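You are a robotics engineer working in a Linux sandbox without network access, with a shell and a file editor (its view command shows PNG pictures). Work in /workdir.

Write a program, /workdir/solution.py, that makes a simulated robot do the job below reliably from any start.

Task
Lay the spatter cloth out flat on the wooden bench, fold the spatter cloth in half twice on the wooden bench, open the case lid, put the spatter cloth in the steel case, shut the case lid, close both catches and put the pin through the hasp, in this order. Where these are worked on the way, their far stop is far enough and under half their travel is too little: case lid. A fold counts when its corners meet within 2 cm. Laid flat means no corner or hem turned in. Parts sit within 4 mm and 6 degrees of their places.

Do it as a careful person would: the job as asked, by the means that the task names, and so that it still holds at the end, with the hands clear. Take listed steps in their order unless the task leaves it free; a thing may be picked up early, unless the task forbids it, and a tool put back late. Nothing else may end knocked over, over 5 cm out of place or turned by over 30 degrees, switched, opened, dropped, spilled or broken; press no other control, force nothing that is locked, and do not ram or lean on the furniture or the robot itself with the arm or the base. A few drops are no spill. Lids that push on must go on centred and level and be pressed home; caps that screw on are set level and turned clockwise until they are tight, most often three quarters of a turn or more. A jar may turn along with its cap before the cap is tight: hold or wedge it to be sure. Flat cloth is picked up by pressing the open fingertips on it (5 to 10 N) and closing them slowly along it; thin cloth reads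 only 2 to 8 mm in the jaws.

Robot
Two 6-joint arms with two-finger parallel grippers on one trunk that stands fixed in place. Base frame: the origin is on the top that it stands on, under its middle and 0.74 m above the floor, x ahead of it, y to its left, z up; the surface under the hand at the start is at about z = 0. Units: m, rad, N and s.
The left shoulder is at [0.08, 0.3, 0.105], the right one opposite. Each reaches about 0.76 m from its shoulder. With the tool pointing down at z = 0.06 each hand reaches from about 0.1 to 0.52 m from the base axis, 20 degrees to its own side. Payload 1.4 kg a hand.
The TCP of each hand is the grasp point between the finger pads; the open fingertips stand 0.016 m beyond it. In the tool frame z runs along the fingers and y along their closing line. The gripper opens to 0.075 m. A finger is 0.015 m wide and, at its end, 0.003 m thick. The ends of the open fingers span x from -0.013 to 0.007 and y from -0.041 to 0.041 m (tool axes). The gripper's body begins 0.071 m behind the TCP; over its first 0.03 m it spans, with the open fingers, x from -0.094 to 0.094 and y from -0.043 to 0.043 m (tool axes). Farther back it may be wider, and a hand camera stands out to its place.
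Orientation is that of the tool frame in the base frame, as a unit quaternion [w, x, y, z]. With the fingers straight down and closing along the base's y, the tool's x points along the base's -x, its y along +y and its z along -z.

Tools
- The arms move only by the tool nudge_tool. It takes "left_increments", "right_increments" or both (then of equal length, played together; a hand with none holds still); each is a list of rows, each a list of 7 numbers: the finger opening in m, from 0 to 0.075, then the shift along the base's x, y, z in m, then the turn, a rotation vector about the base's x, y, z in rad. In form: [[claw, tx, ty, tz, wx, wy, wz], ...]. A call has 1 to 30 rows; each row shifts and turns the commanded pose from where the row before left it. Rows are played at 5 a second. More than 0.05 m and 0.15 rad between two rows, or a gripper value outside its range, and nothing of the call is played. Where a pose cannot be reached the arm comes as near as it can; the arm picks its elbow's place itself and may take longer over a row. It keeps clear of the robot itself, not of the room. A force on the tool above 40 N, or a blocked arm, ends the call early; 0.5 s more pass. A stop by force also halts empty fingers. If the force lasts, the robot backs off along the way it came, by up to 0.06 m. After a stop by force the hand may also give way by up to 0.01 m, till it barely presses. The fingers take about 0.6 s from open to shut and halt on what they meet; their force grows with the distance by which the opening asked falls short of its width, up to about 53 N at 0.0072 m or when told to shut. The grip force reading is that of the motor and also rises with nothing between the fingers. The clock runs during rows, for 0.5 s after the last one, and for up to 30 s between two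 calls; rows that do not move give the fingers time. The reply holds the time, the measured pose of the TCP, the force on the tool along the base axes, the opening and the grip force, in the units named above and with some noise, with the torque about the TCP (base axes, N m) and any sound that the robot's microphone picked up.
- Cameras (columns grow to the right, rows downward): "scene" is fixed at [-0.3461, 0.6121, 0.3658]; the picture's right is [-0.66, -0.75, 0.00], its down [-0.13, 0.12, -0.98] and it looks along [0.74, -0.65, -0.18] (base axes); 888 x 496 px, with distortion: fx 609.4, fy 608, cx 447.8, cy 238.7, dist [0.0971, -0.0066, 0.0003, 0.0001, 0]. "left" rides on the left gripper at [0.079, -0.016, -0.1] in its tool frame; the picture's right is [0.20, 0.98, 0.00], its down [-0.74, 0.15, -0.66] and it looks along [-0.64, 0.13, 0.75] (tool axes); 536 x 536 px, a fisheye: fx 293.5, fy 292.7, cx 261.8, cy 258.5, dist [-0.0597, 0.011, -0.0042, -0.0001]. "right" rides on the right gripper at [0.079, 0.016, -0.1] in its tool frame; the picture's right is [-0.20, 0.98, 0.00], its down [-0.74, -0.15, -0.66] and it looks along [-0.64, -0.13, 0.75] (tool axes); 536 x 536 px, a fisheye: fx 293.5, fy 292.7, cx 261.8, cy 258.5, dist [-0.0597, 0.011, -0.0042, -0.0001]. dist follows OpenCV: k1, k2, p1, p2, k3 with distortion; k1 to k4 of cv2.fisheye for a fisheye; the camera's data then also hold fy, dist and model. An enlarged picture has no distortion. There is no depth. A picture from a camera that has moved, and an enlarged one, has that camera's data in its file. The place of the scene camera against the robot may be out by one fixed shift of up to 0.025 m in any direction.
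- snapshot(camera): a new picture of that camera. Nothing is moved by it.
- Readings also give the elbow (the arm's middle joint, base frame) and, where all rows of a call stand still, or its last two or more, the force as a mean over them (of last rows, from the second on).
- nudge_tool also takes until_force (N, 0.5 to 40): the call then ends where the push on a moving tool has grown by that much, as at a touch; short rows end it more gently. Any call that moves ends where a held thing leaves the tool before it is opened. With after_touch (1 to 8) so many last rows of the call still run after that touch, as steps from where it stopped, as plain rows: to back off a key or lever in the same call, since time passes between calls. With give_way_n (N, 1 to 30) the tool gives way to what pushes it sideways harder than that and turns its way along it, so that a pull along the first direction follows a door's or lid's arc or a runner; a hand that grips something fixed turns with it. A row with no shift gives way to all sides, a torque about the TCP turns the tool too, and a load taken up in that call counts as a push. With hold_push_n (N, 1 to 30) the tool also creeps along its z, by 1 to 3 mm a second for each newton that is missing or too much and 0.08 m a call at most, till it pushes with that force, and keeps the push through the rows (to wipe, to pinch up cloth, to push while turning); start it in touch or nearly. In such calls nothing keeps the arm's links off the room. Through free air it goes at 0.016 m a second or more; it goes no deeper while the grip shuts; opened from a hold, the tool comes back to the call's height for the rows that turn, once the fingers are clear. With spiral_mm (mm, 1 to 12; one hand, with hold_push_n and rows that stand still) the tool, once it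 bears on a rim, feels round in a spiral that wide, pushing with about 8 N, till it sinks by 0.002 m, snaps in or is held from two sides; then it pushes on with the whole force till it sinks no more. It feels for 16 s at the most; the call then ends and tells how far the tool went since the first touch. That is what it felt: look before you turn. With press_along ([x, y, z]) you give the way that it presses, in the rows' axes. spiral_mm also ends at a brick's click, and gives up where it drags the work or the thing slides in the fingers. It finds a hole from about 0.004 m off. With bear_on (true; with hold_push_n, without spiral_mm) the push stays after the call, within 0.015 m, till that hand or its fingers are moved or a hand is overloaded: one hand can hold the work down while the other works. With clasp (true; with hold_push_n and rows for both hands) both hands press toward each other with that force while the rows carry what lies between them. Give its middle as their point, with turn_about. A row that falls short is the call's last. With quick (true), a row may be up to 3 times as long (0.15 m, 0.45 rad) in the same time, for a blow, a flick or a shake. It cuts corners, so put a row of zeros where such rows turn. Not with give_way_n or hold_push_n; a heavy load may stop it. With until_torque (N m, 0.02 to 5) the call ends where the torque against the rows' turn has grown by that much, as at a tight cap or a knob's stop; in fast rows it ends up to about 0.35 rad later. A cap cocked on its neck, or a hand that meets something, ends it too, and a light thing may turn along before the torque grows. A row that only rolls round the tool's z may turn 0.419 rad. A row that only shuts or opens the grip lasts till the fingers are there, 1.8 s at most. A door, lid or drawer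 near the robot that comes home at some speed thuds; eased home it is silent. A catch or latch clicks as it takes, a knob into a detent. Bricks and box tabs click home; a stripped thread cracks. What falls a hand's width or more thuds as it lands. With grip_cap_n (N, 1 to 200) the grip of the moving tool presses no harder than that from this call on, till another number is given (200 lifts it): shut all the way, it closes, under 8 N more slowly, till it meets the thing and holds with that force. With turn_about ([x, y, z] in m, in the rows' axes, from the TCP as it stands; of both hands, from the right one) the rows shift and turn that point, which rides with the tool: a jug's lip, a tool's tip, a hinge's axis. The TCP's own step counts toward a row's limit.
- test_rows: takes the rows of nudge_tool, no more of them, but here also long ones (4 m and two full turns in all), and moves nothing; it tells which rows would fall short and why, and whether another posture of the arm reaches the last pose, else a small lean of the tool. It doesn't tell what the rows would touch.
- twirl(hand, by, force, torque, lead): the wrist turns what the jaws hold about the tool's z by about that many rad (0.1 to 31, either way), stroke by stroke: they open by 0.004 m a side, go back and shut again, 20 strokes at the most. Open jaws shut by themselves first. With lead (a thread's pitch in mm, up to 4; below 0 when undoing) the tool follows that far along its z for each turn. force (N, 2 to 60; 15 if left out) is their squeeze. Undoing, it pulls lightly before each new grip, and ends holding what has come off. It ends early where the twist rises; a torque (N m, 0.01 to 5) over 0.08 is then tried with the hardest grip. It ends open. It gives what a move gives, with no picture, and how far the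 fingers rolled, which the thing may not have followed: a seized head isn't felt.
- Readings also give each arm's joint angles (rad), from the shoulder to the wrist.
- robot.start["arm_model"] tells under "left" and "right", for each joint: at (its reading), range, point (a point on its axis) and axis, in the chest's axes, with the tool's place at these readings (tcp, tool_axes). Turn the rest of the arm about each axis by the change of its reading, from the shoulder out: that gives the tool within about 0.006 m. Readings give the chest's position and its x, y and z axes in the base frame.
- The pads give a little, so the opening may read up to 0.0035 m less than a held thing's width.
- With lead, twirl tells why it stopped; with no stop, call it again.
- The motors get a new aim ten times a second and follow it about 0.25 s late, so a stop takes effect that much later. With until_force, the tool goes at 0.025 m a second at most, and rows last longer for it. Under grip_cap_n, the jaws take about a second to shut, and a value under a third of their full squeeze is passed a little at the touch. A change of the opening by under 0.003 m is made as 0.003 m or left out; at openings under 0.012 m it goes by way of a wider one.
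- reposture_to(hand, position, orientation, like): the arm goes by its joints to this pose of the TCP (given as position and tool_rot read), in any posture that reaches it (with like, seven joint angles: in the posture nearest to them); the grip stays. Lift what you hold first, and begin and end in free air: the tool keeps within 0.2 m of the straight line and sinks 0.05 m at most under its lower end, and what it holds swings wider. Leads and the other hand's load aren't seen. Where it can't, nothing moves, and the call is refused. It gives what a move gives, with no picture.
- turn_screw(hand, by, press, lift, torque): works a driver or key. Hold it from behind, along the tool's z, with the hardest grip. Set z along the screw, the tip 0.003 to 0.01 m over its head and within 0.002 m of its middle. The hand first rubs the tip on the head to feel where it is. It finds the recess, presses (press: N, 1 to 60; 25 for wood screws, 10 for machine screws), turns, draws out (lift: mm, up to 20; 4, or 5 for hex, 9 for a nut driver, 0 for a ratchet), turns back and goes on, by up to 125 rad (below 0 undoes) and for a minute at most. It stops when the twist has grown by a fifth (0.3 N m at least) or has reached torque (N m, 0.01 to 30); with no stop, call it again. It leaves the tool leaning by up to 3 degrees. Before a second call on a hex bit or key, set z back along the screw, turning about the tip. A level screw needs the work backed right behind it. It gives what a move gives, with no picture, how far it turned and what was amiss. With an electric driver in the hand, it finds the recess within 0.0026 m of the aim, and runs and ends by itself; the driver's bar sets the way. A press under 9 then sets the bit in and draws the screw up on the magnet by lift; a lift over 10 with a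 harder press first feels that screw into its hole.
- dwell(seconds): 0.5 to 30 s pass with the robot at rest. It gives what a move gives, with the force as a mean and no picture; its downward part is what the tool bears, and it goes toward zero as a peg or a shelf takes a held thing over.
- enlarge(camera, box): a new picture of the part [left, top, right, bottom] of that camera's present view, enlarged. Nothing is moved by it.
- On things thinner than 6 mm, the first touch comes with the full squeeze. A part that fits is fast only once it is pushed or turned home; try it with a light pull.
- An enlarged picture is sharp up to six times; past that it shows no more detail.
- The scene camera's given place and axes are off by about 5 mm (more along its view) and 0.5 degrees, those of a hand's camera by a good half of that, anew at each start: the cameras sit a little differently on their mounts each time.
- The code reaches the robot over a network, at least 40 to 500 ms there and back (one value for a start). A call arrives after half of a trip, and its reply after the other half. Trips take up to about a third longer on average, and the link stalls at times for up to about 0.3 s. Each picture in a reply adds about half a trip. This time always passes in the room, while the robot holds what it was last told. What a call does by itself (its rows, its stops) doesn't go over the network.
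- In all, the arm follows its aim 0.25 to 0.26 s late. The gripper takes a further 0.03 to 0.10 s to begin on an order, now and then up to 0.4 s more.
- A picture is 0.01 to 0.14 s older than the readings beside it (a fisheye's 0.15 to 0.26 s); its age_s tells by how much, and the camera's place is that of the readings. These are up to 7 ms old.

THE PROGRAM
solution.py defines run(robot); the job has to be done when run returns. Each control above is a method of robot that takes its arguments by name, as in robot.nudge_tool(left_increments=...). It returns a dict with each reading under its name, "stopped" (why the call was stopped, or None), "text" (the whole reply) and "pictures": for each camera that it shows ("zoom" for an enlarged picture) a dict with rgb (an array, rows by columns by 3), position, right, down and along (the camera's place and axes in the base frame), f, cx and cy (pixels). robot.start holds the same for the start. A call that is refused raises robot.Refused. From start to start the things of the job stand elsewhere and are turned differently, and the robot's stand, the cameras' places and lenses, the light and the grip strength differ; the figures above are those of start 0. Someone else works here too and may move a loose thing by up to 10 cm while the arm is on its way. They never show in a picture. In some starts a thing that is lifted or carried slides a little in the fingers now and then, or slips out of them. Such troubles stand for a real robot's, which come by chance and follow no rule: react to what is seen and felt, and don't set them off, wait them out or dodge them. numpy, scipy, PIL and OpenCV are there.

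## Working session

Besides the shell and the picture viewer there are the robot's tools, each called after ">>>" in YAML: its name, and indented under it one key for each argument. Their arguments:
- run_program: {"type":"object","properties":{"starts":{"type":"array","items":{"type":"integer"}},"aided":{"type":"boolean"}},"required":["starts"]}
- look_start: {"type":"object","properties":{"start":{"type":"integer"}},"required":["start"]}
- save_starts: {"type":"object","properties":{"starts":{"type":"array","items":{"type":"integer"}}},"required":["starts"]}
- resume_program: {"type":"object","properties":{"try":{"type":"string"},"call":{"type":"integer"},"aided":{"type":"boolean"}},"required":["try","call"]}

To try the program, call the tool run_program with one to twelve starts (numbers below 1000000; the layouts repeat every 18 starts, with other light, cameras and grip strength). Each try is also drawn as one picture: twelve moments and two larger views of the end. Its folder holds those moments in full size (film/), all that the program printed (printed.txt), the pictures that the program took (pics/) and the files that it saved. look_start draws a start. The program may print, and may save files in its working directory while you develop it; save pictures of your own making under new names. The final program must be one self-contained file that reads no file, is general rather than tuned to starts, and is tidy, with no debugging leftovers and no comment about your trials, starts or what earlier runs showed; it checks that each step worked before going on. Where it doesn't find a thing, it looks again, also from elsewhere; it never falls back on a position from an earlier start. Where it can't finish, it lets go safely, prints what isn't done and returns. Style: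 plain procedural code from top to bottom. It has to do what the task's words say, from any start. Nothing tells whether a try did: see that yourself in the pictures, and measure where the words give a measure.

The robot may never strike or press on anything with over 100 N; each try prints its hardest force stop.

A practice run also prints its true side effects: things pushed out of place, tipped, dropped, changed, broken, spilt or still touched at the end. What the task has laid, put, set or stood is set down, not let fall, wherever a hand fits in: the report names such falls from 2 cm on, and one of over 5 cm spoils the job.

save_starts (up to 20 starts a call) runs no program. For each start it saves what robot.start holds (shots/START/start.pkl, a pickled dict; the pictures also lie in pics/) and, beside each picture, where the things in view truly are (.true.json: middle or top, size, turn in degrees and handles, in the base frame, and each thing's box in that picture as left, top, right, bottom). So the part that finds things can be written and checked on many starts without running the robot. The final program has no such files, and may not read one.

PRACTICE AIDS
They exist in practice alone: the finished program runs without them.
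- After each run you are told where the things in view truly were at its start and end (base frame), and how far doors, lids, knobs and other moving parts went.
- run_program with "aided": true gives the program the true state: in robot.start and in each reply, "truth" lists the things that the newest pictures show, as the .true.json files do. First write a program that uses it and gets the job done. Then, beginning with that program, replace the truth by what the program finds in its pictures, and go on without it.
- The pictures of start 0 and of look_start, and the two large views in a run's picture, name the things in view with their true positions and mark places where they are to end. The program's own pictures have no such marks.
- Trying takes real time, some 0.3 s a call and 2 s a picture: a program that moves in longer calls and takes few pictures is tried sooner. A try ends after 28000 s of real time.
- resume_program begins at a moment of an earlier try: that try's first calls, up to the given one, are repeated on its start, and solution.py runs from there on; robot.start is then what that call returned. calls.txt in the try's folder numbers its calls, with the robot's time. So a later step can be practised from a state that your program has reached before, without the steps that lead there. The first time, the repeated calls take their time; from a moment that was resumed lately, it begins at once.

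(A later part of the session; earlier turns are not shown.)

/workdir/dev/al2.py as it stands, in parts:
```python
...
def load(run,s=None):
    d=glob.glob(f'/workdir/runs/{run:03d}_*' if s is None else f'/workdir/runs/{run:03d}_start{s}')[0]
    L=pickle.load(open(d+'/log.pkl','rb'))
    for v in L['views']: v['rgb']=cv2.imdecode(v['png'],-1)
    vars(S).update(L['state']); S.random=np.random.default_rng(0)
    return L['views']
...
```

View /workdir/dev/a.png

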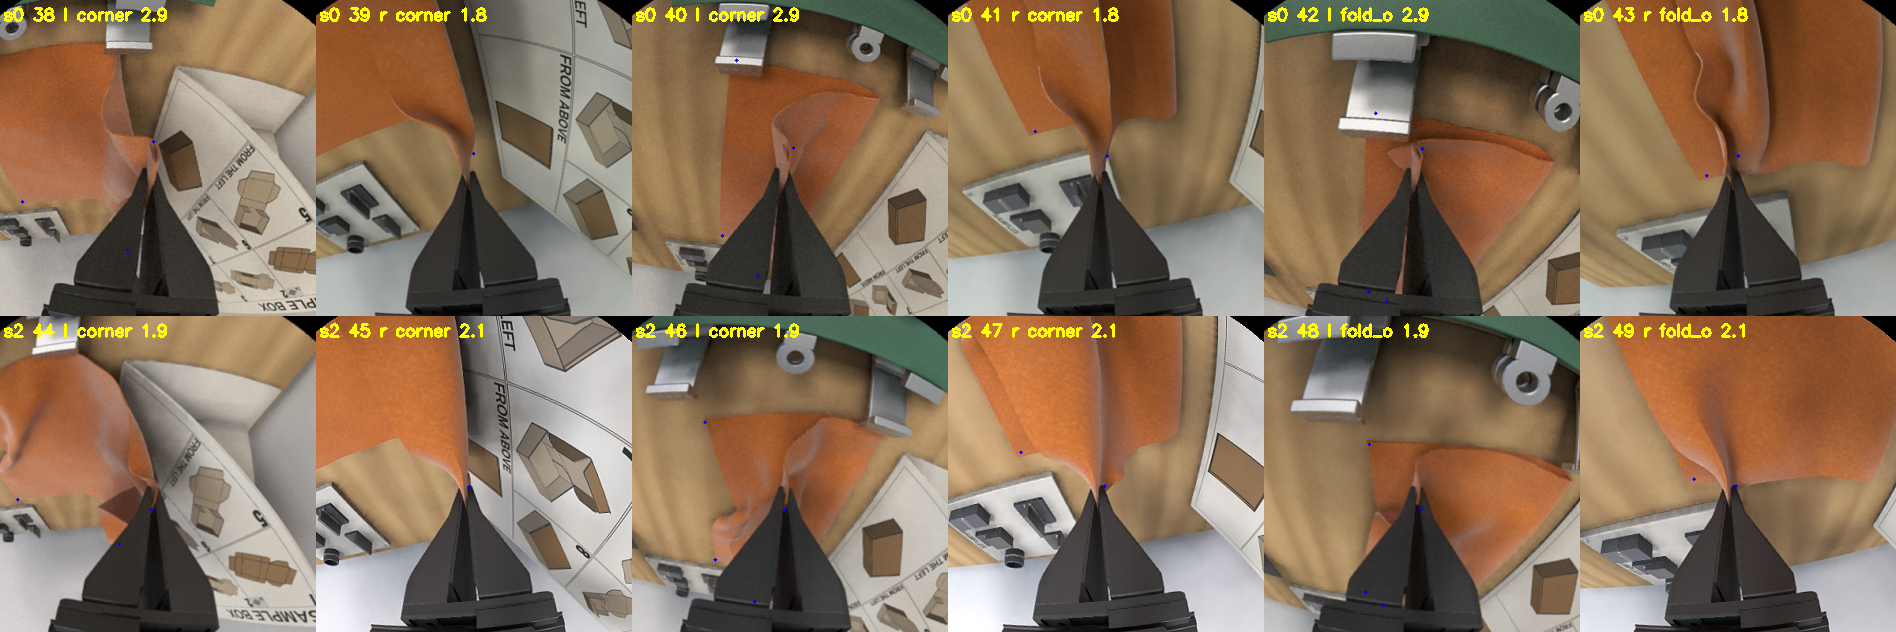

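```bash
cd /workdir; cat src/b_calib.py; python3 - <<'E'
import json,glob,numpy as np
CS=[(.37,.095),(.32,.095),(.32,.095),(.37,.045),(.42,.095),(.32,.095),(.42,.095),(.42,.045),(.32,.145),(.37,.095),(.42,.095),(.32,.095),(.42,.045),(.37,.145),(.32,.095),(.32,.095),(.32,.145),(.32,.195)]
for s in range(18):
    T={}
    for f in glob.glob(f'shots/{s}/pics/*.true.json'):
        d=json.load(open(f)); d=d if isinstance(d,list) else d.get('things',d)
        for t in d: T[t['name']]=t
    p=T.get('locking pin'); l=T.get('box leaflet')
    print(s,CS[s],p and (np.round(np.array(p['centre'][:2])-CS[s],3),p['centre'][:2],p['yaw']), l and np.round(np.array(l['centre'][:2])-CS[s],3))
E
```

```text
# ---------------------------------------------------------------- finding the case and the arms' errors

CASE_HALF, CASE_TOP = 0.112, 0.054
ERROR_SPREAD = np.r_[np.radians([0.4, 0.7, 0.9, 2.5, 1.8, 2.3]), 0.012, 0.005, 0.005,
                     [0.003] * 3, np.radians([0.3, 0.3, 0.3, 0.3, 0.9])]


def blobs(mask, least=1):
    """The connected parts of a mask, largest first."""
    _, labels, stats, _ = cv2.connectedComponentsWithStats(mask.astype(np.uint8))
    area = stats[1:, cv2.CC_STAT_AREA]
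    return [labels == k + 1 for k in np.argsort(-area) if area[k] >= least]


def outline(mask):
    return max(cv2.findContours(mask.astype(np.uint8), cv2.RETR_EXTERNAL, cv2.CHAIN_APPROX_NONE)[0], key=len)[:, 0]


def greenness(rgb):
    rgb = rgb.astype(np.float32)
    return (rgb[..., 1] - rgb[..., 0]) / (rgb.mean(-1) + 20)


def case_mask(view):
    parts = blobs(cv2.GaussianBlur(greenness(view["rgb"]), (0, 0), 1) > 0.14, 1500)
    return parts[0] if parts else None


def case_outline(view):
    """Camera rays along the line where the green case stands out against the wood."""
    mask = case_mask(view)
    if mask is None:
        return np.zeros((0, 3))
    line = outline(mask).astype(float)
    along = unit(np.roll(line, -5, 0) - np.roll(line, 5, 0))[::4]
    line, out = line[::4], along[:, ::-1] * [-1, 1]
    steps = np.arange(-4, 5.01, 0.5)
    probes = (line[:, None] + out[:, None] * steps[:, None])[..., ::-1].transpose(2, 0, 1)
    red, green = (map_coordinates(view["rgb"][..., k].astype(float), probes, order=1) for k in (0, 1))
    tint = green - red
    inside, outside = tint[:, :3].mean(1), tint[:, -3:].mean(1)
    good = (inside > 4 + 0.1 * green[:, 1]) & (outside < -3 - 0.06 * red[:, -2])
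    good &= size(line - [view["cx"], view["cy"]]) < 275
    share = np.clip((tint[good] - outside[good, None]) / (inside - outside)[good, None], 0, 1)
    return to_rays(view, line[good] + out[good] * (steps[0] + 0.5 * (share.sum(1, keepdims=True) - 0.5)))


def outline_miss(eye, directions, case):
    """The angle by which each ray passes outside the shut case at (x, y, yaw)."""
    R = turn(2, case[2])
    half = np.array([CASE_HALF, CASE_HALF, CASE_TOP / 2])
    eye, directions = (eye - [case[0], case[1], half[2]]) @ R, directions @ R
    planes = []
    for i, j, k in ((0, 1, 2), (1, 2, 0), (2, 0, 1)):
        for a, b in ((1, 1), (1, -1), (-1, 1), (-1, -1)):
            if (a * eye[i] > half[i]) != (b * eye[j] > half[j]):
                normal = np.zeros(3)
                normal[i], normal[j] = a * abs(b * half[j] - eye[j]), b * abs(a * half[i] - eye[i])
                planes.append(unit(normal))
    return (directions @ np.transpose(planes)).max(1)


def fingertip_pixels(views):
    """The two open fingertips: the top ends of what is dark in every picture of one hand."""
    bright = np.percentile([v["rgb"].max(-1) for v in views], 80, axis=0).astype(np.float32)
    view = dict(views[0])
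    view["eye"], view["axes"] = true_camera(view["hand"], view["q"], 0 * ERROR_SPREAD)
    p, R = forward(view["hand"], view["q"])
    found = []
    for side in (-1, 1):
        tip = np.array([0.0065, side * 0.0395, 0.016])
        u, v = project(view, p + R @ tip).astype(int) - 25
        window = cv2.resize(bright[v:v + 50, u:u + 50], None, fx=4, fy=4, interpolation=cv2.INTER_CUBIC)
        dark = blobs(window < (np.median(window[:40]) + np.percentile(window[-40:], 15)) / 2)
        if dark:
            rows, columns = np.nonzero(dark[0])
            top = columns[rows < rows.min() + 8].mean(), rows.min()
            found.append((tip, (np.array(top) + 0.5) / 4 - 0.5 + [u, v]))
    return found


def fit_errors(views, case, rest):
    """Both arms' errors and the case's place, from its outline in all views. rest: the joints at the start."""
    lines = [case_outline(v) for v in views]
    views = [(v, line) for v, line in zip(views, lines) if len(line) > 15]
    tips = {h: fingertip_pixels([v for v, _ in views if v["hand"] == h]) for h in SIDE}

    def misses(x, scale):
        out = []
        for hand, errors in zip(SIDE, x[3:].reshape(2, -1)):
            own = [(v, line) for v, line in views if v["hand"] == hand]
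            eyes, axes = true_camera(hand, np.array([v["q"] for v, _ in own]), errors)
            for (_, line), eye, A in zip(own, eyes, axes):
                miss = outline_miss(eye, line @ A.T, x[:3]) / scale
                out.append(np.sign(miss) * np.sqrt(np.log1p(miss ** 2) * 16 / len(line)))
            view = dict(own[0][0], eye=eyes[0], axes=axes[0])
            p, R = true_tool(hand, view["q"], errors)
            out += [(project(view, p + R @ tip) - pixel) / 0.7 for tip, pixel in tips[hand]]
            out += [errors / ERROR_SPREAD, (true_tool(hand, rest[hand], errors)[0] - forward(hand, rest[hand])[0]) / 0.004]
        return np.concatenate(out)

    x = np.r_[case, 0 * ERROR_SPREAD, 0 * ERROR_SPREAD]
    for scale in (0.04, 0.01, 0.003):
        x = least_squares(misses, x, x_scale=np.r_[0.02, 0.02, 0.05, ERROR_SPREAD, ERROR_SPREAD], args=(scale,),
                          max_nfev=15).x
    errors = dict(zip(SIDE, x[3:].reshape(2, -1)))
    left_over = []
    for v, line in views:
        eye, A = true_camera(v["hand"], v["q"], errors[v["hand"]])
        left_over.append(np.median(abs(outline_miss(eye, line @ A.T, x[:3]))))
    return x[:3], errors, np.array(left_over)
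0 (0.37, 0.095) (array([-0.256,  0.015]), [0.114, 0.11], 70.0) [ 0.219 -0.405]
1 (0.32, 0.095) (array([-0.182, -0.008]), [0.138, 0.087], -28.0) [ 0.219 -0.405]
2 (0.32, 0.095) (array([-0.163, -0.147]), [0.157, -0.052], -169.0) [ 0.219 -0.405]
3 (0.37, 0.045) (array([-0.237, -0.042]), [0.133, 0.003], -171.0) [ 0.219 -0.405]
4 (0.42, 0.095) (array([-0.231,  0.042]), [0.189, 0.137], 63.0) None
5 (0.32, 0.095) (array([-0.21 , -0.067]), [0.11, 0.028], 2.0) [ 0.219 -0.405]
6 (0.42, 0.095) (array([-0.191,  0.119]), [0.229, 0.214], 146.0) None
7 (0.42, 0.045) (array([-0.172,  0.109]), [0.248, 0.154], 152.0) None
8 (0.32, 0.145) (array([-0.164, -0.136]), [0.156, 0.009], -34.0) [ 0.219 -0.405]
9 (0.37, 0.095) (array([-0.054, -0.179]), [0.316, -0.084], -116.0) [ 0.219 -0.405]
10 (0.42, 0.095) None None
11 (0.32, 0.095) (array([-0.199, -0.042]), [0.121, 0.053], 83.0) [ 0.219 -0.405]
12 (0.42, 0.045) (array([-0.176,  0.034]), [0.244, 0.079], 52.0) None
13 (0.37, 0.145) (array([-0.06 , -0.179]), [0.31, -0.034], -85.0) [ 0.219 -0.405]
14 (0.32, 0.095) (array([-0.181,  0.03 ]), [0.139, 0.125], -170.0) [ 0.219 -0.405]
15 (0.32, 0.095) (array([-0.24,  0.07]), [0.08, 0.165], 109.0) [ 0.219 -0.405]
16 (0.32, 0.145) (array([-0.146,  0.01 ]), [0.174, 0.155], -119.0) [ 0.219 -0.405]
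17 (0.32, 0.195) (array([-0.242, -0.091]), [0.078, 0.104], -110.0) [ 0.219 -0.405]
```

```bash
cd /workdir; for s in 0 10 13; do grep -n "push_catch\|catch \[" runs/016_start$s/log.txt | grep -v "view\|travel\|settle" | cut -c1-250 | sed 's/^[0-9]*:\[[0-9]* t=[0-9]* w=[0-9]*\]//; s/main.case_part.//' | head -14; done; grep -n "insert\|pin depth\|pin truth" runs/016_start13/log.txt | grep -v "view\|travel\|settle" | cut -c1-330 | head -20
```

```text
     case_part/push_catch/go r 3 tip [-0.0713,-0.2019,0.0245] F [-1.1,-0.3,0.3] w 0 38.5 
     case_part/push_catch/go r 3 tip [-0.0675,-0.1645,0.0144] F [0.1,-0.4,-0.1] w 0 38.8 
     case_part/push_catch r 11 tip [-0.0752,-0.1279,0.0422] F [-1.2,-3.0,-0.4] w 0 38.2  heard: click
 catch [('near case catch', -0.0), ('far case catch', 50.0)]
     case_part/push_catch/go r 3 tip [-0.0675,-0.1653,0.1015] F [0.0,0.9,-0.5] w 0 38.2 
     case_part/push_catch/go r 3 tip [0.0731,-0.2055,0.0298] F [0.1,-0.2,0.7] w 0 38.6 
     case_part/push_catch/go r 3 tip [0.0721,-0.1769,0.0138] F [-2.9,-4.8,3.2] w 0 39 
     case_part/push_catch r 11 tip [0.076,-0.1302,0.0461] F [-2.9,-14.2,7.3] w 0 38  heard: click
 catch [('near case catch', 0.0), ('far case catch', -0.0)]
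     case_part/push_catch/go r 3 tip [0.0579,-0.1204,0.0872] F [1.5,0.4,-0.2] w 0 38.4 
     case_part/push_catch/go r 3 tip [-0.064,-0.2018,0.03] F [-0.6,0.7,-0.2] w 0 42.9 
     case_part/push_catch/go r 3 tip [-0.0711,-0.1625,0.0118] F [1.4,-0.4,1.0] w 0 42.9 
     case_part/push_catch r 11 tip [-0.0749,-0.1287,0.041] F [-1.9,-3.2,-0.6] w 0 43.2  heard: click
 catch [('near case catch', -0.0), ('far case catch', 50.0)]
     case_part/push_catch/go r 3 tip [-0.0702,-0.165,0.1021] F [1.4,-0.2,-0.3] w 0 42.8 
     case_part/push_catch/go r 3 tip [0.0726,-0.2046,0.03] F [-2.2,-0.4,-1.2] w 0 43.3 
     case_part/push_catch/go r 3 tip [0.0713,-0.1765,0.0142] F [-4.9,-3.3,2.6] w 0 43 
     case_part/push_catch r 11 tip [0.071,-0.1411,0.0464] F [-6.3,-14.7,6.8] w 0 42.8  heard: click
 catch [('near case catch', 0.0), ('far case catch', -0.0)]
     case_part/push_catch/go r 2 tip [0.0646,-0.1273,0.0726] F [1.2,0.4,-0.3] w 0 43.3 
     case_part/push_catch/go r 2 tip [-0.0687,-0.2026,0.0258] F [0.1,-0.8,0.6] w 0 38.6 
     case_part/push_catch/go r 3 tip [-0.074,-0.1653,0.0142] F [0.7,-0.2,-0.2] w 0 38.5 
     case_part/push_catch r 11 tip [-0.0737,-0.1303,0.0457] F [-1.4,-4.3,-0.6] w 0 38.2  heard: click
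 catch [('near case catch', -0.0), ('far case catch', 50.0)]
     case_part/push_catch/go r 2 tip [-0.0661,-0.1652,0.0978] F [-0.8,0.1,-0.7] w 0 38.1 
     case_part/push_catch/go r 3 tip [0.0732,-0.2023,0.029] F [-2.9,0.2,0.7] w 0 38.2 
     case_part/push_catch/go r 3 tip [0.0684,-0.1736,0.0118] F [-3.8,-6.1,3.6] w 0 38.6 
     case_part/push_catch r 11 tip [0.0748,-0.136,0.042] F [0.7,-1.2,-0.5] w 0 0 stopped in row 11 (right hand): the force on the tool passed its limit at 40 N (the readings are from after the stop); the commanded pose is now the me
 catch [('near case catch', 0.0), ('far case catch', 0.0)]
     case_part/push_catch/go r 2 tip [0.0734,-0.1617,0.0987] F [1.9,0.6,-0.6] w 0 0  stops so far: 1, the hardest at 40 N
169:[136 t=221 w=353] insert right 0.0001466 [0.6515,0.5467,-0.5259] [-0.4029,-0.3381,-0.8505]
171:[138 t=229 w=364]     pin_the_hasp/insert_pin/go r 4 tip [0.0023,-0.1246,0.1019] F [0.4,0.1,0.7] w 0.0139 30.1  stops so far: 1, the hardest at 40 N
179:[145 t=235 w=379] pin truth {'name': 'locking pin', 'centre': [0.37, 0.02, 0.084], 'size': [0.015, 0.015, 0.05], 'yaw': 93.0, 'tilt': 2, 'foot_top_z': [0.059, 0.11]} hole [0.37,0.0185,0.054]
180:[146 t=239 w=384]     case_part/pin_the_hasp/insert_pin/shift r 11 tip [0.0047,-0.1243,0.0677] F [0.0,-0.3,-0.7] w 0.0135 30.1 stopped in row 11 (right hand): the force on the tool changed by as much as was asked; the commanded pose now lies on the row's line, as far along as the tool got stops so far: 1, the hardest at 40 N
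182:[147 t=239 w=385] pin depth [0.0027,0.0005,0.0029]
183:[148 t=241 w=387]     case_part/pin_the_hasp/insert_pin/fingers r 3 tip [0.0032,-0.1247,0.0661] F [-0.2,-0.2,0.0] w 0.0297 0  stops so far: 1, the hardest at 40 N
184:[149 t=242 w=389]     case_part/pin_the_hasp/insert_pin/shift r 3 tip [-0.0312,-0.1554,0.101] F [2.1,1.1,0.2] w 0.0297 0.1  stops so far: 1, the hardest at 40 N
```

```bash
cd /workdir; for r in 022 023 024 025 026; do grep -h "STATE\|flip " runs/${r}_start2/log.txt | grep -v "^.*   flip/\|view.*look_over" | cut -c1-230 | sed 's/^\[[0-9]* t=[0-9]* w=[0-9]*\]//' | grep "STATE\|view" | tail -6; echo; done
```

```text
   view 4 right run/main/flip [[-0.052,-0.204,0.008],[-0.056,-0.202,0.001],[-0.053,-0.256,0.05],[-0.054,-0.22,0.042]] 0.26 0.086
   view 5 None run/main/flip [[-0.052,-0.204,0.008],[-0.056,-0.202,0.001],[-0.053,-0.256,0.048],[-0.055,-0.222,0.041]] 0.26 0.086
   view 6 right run/main/flip [[-0.053,-0.204,0.008],[-0.056,-0.202,0.001],[-0.042,-0.217,0.037],[-0.047,-0.189,0.022]] 0.25 0.057
   view 7 None run/main/flip [[-0.053,-0.204,0.008],[-0.056,-0.202,0.001],[-0.042,-0.217,0.037],[-0.047,-0.189,0.022]] 0.25 0.057
   view 8 right run/main/flip [[-0.053,-0.204,0.004],[-0.056,-0.202,0.001],[-0.048,-0.201,0.006],[-0.051,-0.185,0.003]] 0.27 0.033
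 STATE fold2 0.27 0.033 [[-0.051,-0.204,0.004],[-0.054,-0.202,0.001],[-0.046,-0.201,0.006],[-0.05,-0.185,0.003]] pairs mm [5.0,17.0,19.0,9.0,6.0,18.0]

   view 2 right run/main/flip [[-0.05,-0.203,0.009],[-0.053,-0.202,0.001],[-0.058,-0.306,0.089],[-0.064,-0.302,0.102]] 0.31 0.132
   view 3 right run/main/flip [[-0.05,-0.203,0.009],[-0.053,-0.201,0.001],[-0.05,-0.226,0.03],[-0.049,-0.207,0.037]] 0.26 0.086
   view 4 right run/main/flip [[-0.051,-0.202,0.006],[-0.054,-0.201,0.001],[-0.053,-0.216,0.007],[-0.051,-0.196,0.012]] 0.26 0.05
   view 5 right run/main/flip [[-0.052,-0.201,0.003],[-0.054,-0.201,0.001],[-0.057,-0.217,0.008],[-0.055,-0.196,0.007]] 0.27 0.031
 STATE fold2 0.27 0.031 [[-0.05,-0.201,0.003],[-0.052,-0.201,0.001],[-0.055,-0.217,0.009],[-0.054,-0.196,0.008]] pairs mm [3.0,21.0,8.0,18.0,18.0,9.0]
 STATE mock 0.25 0.041 [[-0.06,-0.296,0.015],[-0.011,-0.357,0.003],[-0.055,-0.321,0.012],[-0.052,-0.292,0.022]] pairs mm [79.0,31.0,11.0,58.0,26.0,79.0]

   view 2 right run/main/flip [[-0.057,-0.198,0.01],[-0.059,-0.2,0.001],[-0.049,-0.356,0.003],[-0.041,-0.353,0.075]] 0.35 0.124
   view 3 right run/main/flip [[-0.057,-0.198,0.01],[-0.059,-0.199,0.001],[-0.056,-0.355,0.002],[-0.045,-0.278,0.039]] 0.3 0.076
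   view 4 right run/main/flip [[-0.057,-0.198,0.01],[-0.059,-0.199,0.001],[-0.054,-0.357,0.006],[-0.012,-0.276,0.043]] 0.3 0.051
   view 5 right run/main/flip [[-0.057,-0.198,0.01],[-0.059,-0.199,0.001],[-0.054,-0.357,0.003],[-0.008,-0.284,0.039]] 0.3 0.048
 STATE fold2 0.3 0.046 [[-0.055,-0.198,0.01],[-0.057,-0.199,0.001],[-0.051,-0.356,0.003],[-0.005,-0.279,0.04]] pairs mm [9.0,97.0,100.0,157.0,158.0,103.0]
 STATE mock 0.2 0.061 [[-0.006,-0.355,0.001],[0.015,-0.367,0.001],[0.119,-0.416,0.02],[0.022,-0.291,0.037]] pairs mm [24.0,159.0,79.0,117.0,140.0,84.0]


   view 2 right run/main/flip [[-0.052,-0.207,0.009],[-0.055,-0.203,0.001],[-0.061,-0.341,0.085],[-0.064,-0.338,0.092]] 0.3 0.126
   view 3 right run/main/flip [[-0.053,-0.206,0.008],[-0.055,-0.203,0.001],[-0.054,-0.239,0.037],[-0.06,-0.236,0.051]] 0.26 0.079
   view 4 right run/main/flip [[-0.054,-0.205,0.006],[-0.055,-0.202,0.001],[-0.049,-0.215,0.015],[-0.052,-0.203,0.025]] 0.26 0.05
   view 5 right run/main/flip [[-0.054,-0.206,0.007],[-0.055,-0.202,0.001],[-0.051,-0.214,0.009],[-0.053,-0.197,0.01]] 0.27 0.03
 STATE fold2 0.27 0.03 [[-0.052,-0.206,0.007],[-0.053,-0.202,0.001],[-0.049,-0.214,0.009],[-0.051,-0.197,0.01]] pairs mm [7.0,17.0,10.0,15.0,9.0,10.0]
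 STATE mock 0.24 0.045 [[-0.064,-0.288,0.001],[-0.056,-0.291,0.001],[-0.076,-0.281,0.017],[-0.065,-0.282,0.001]] pairs mm [9.0,19.0,6.0,27.0,21.0,13.0]
```

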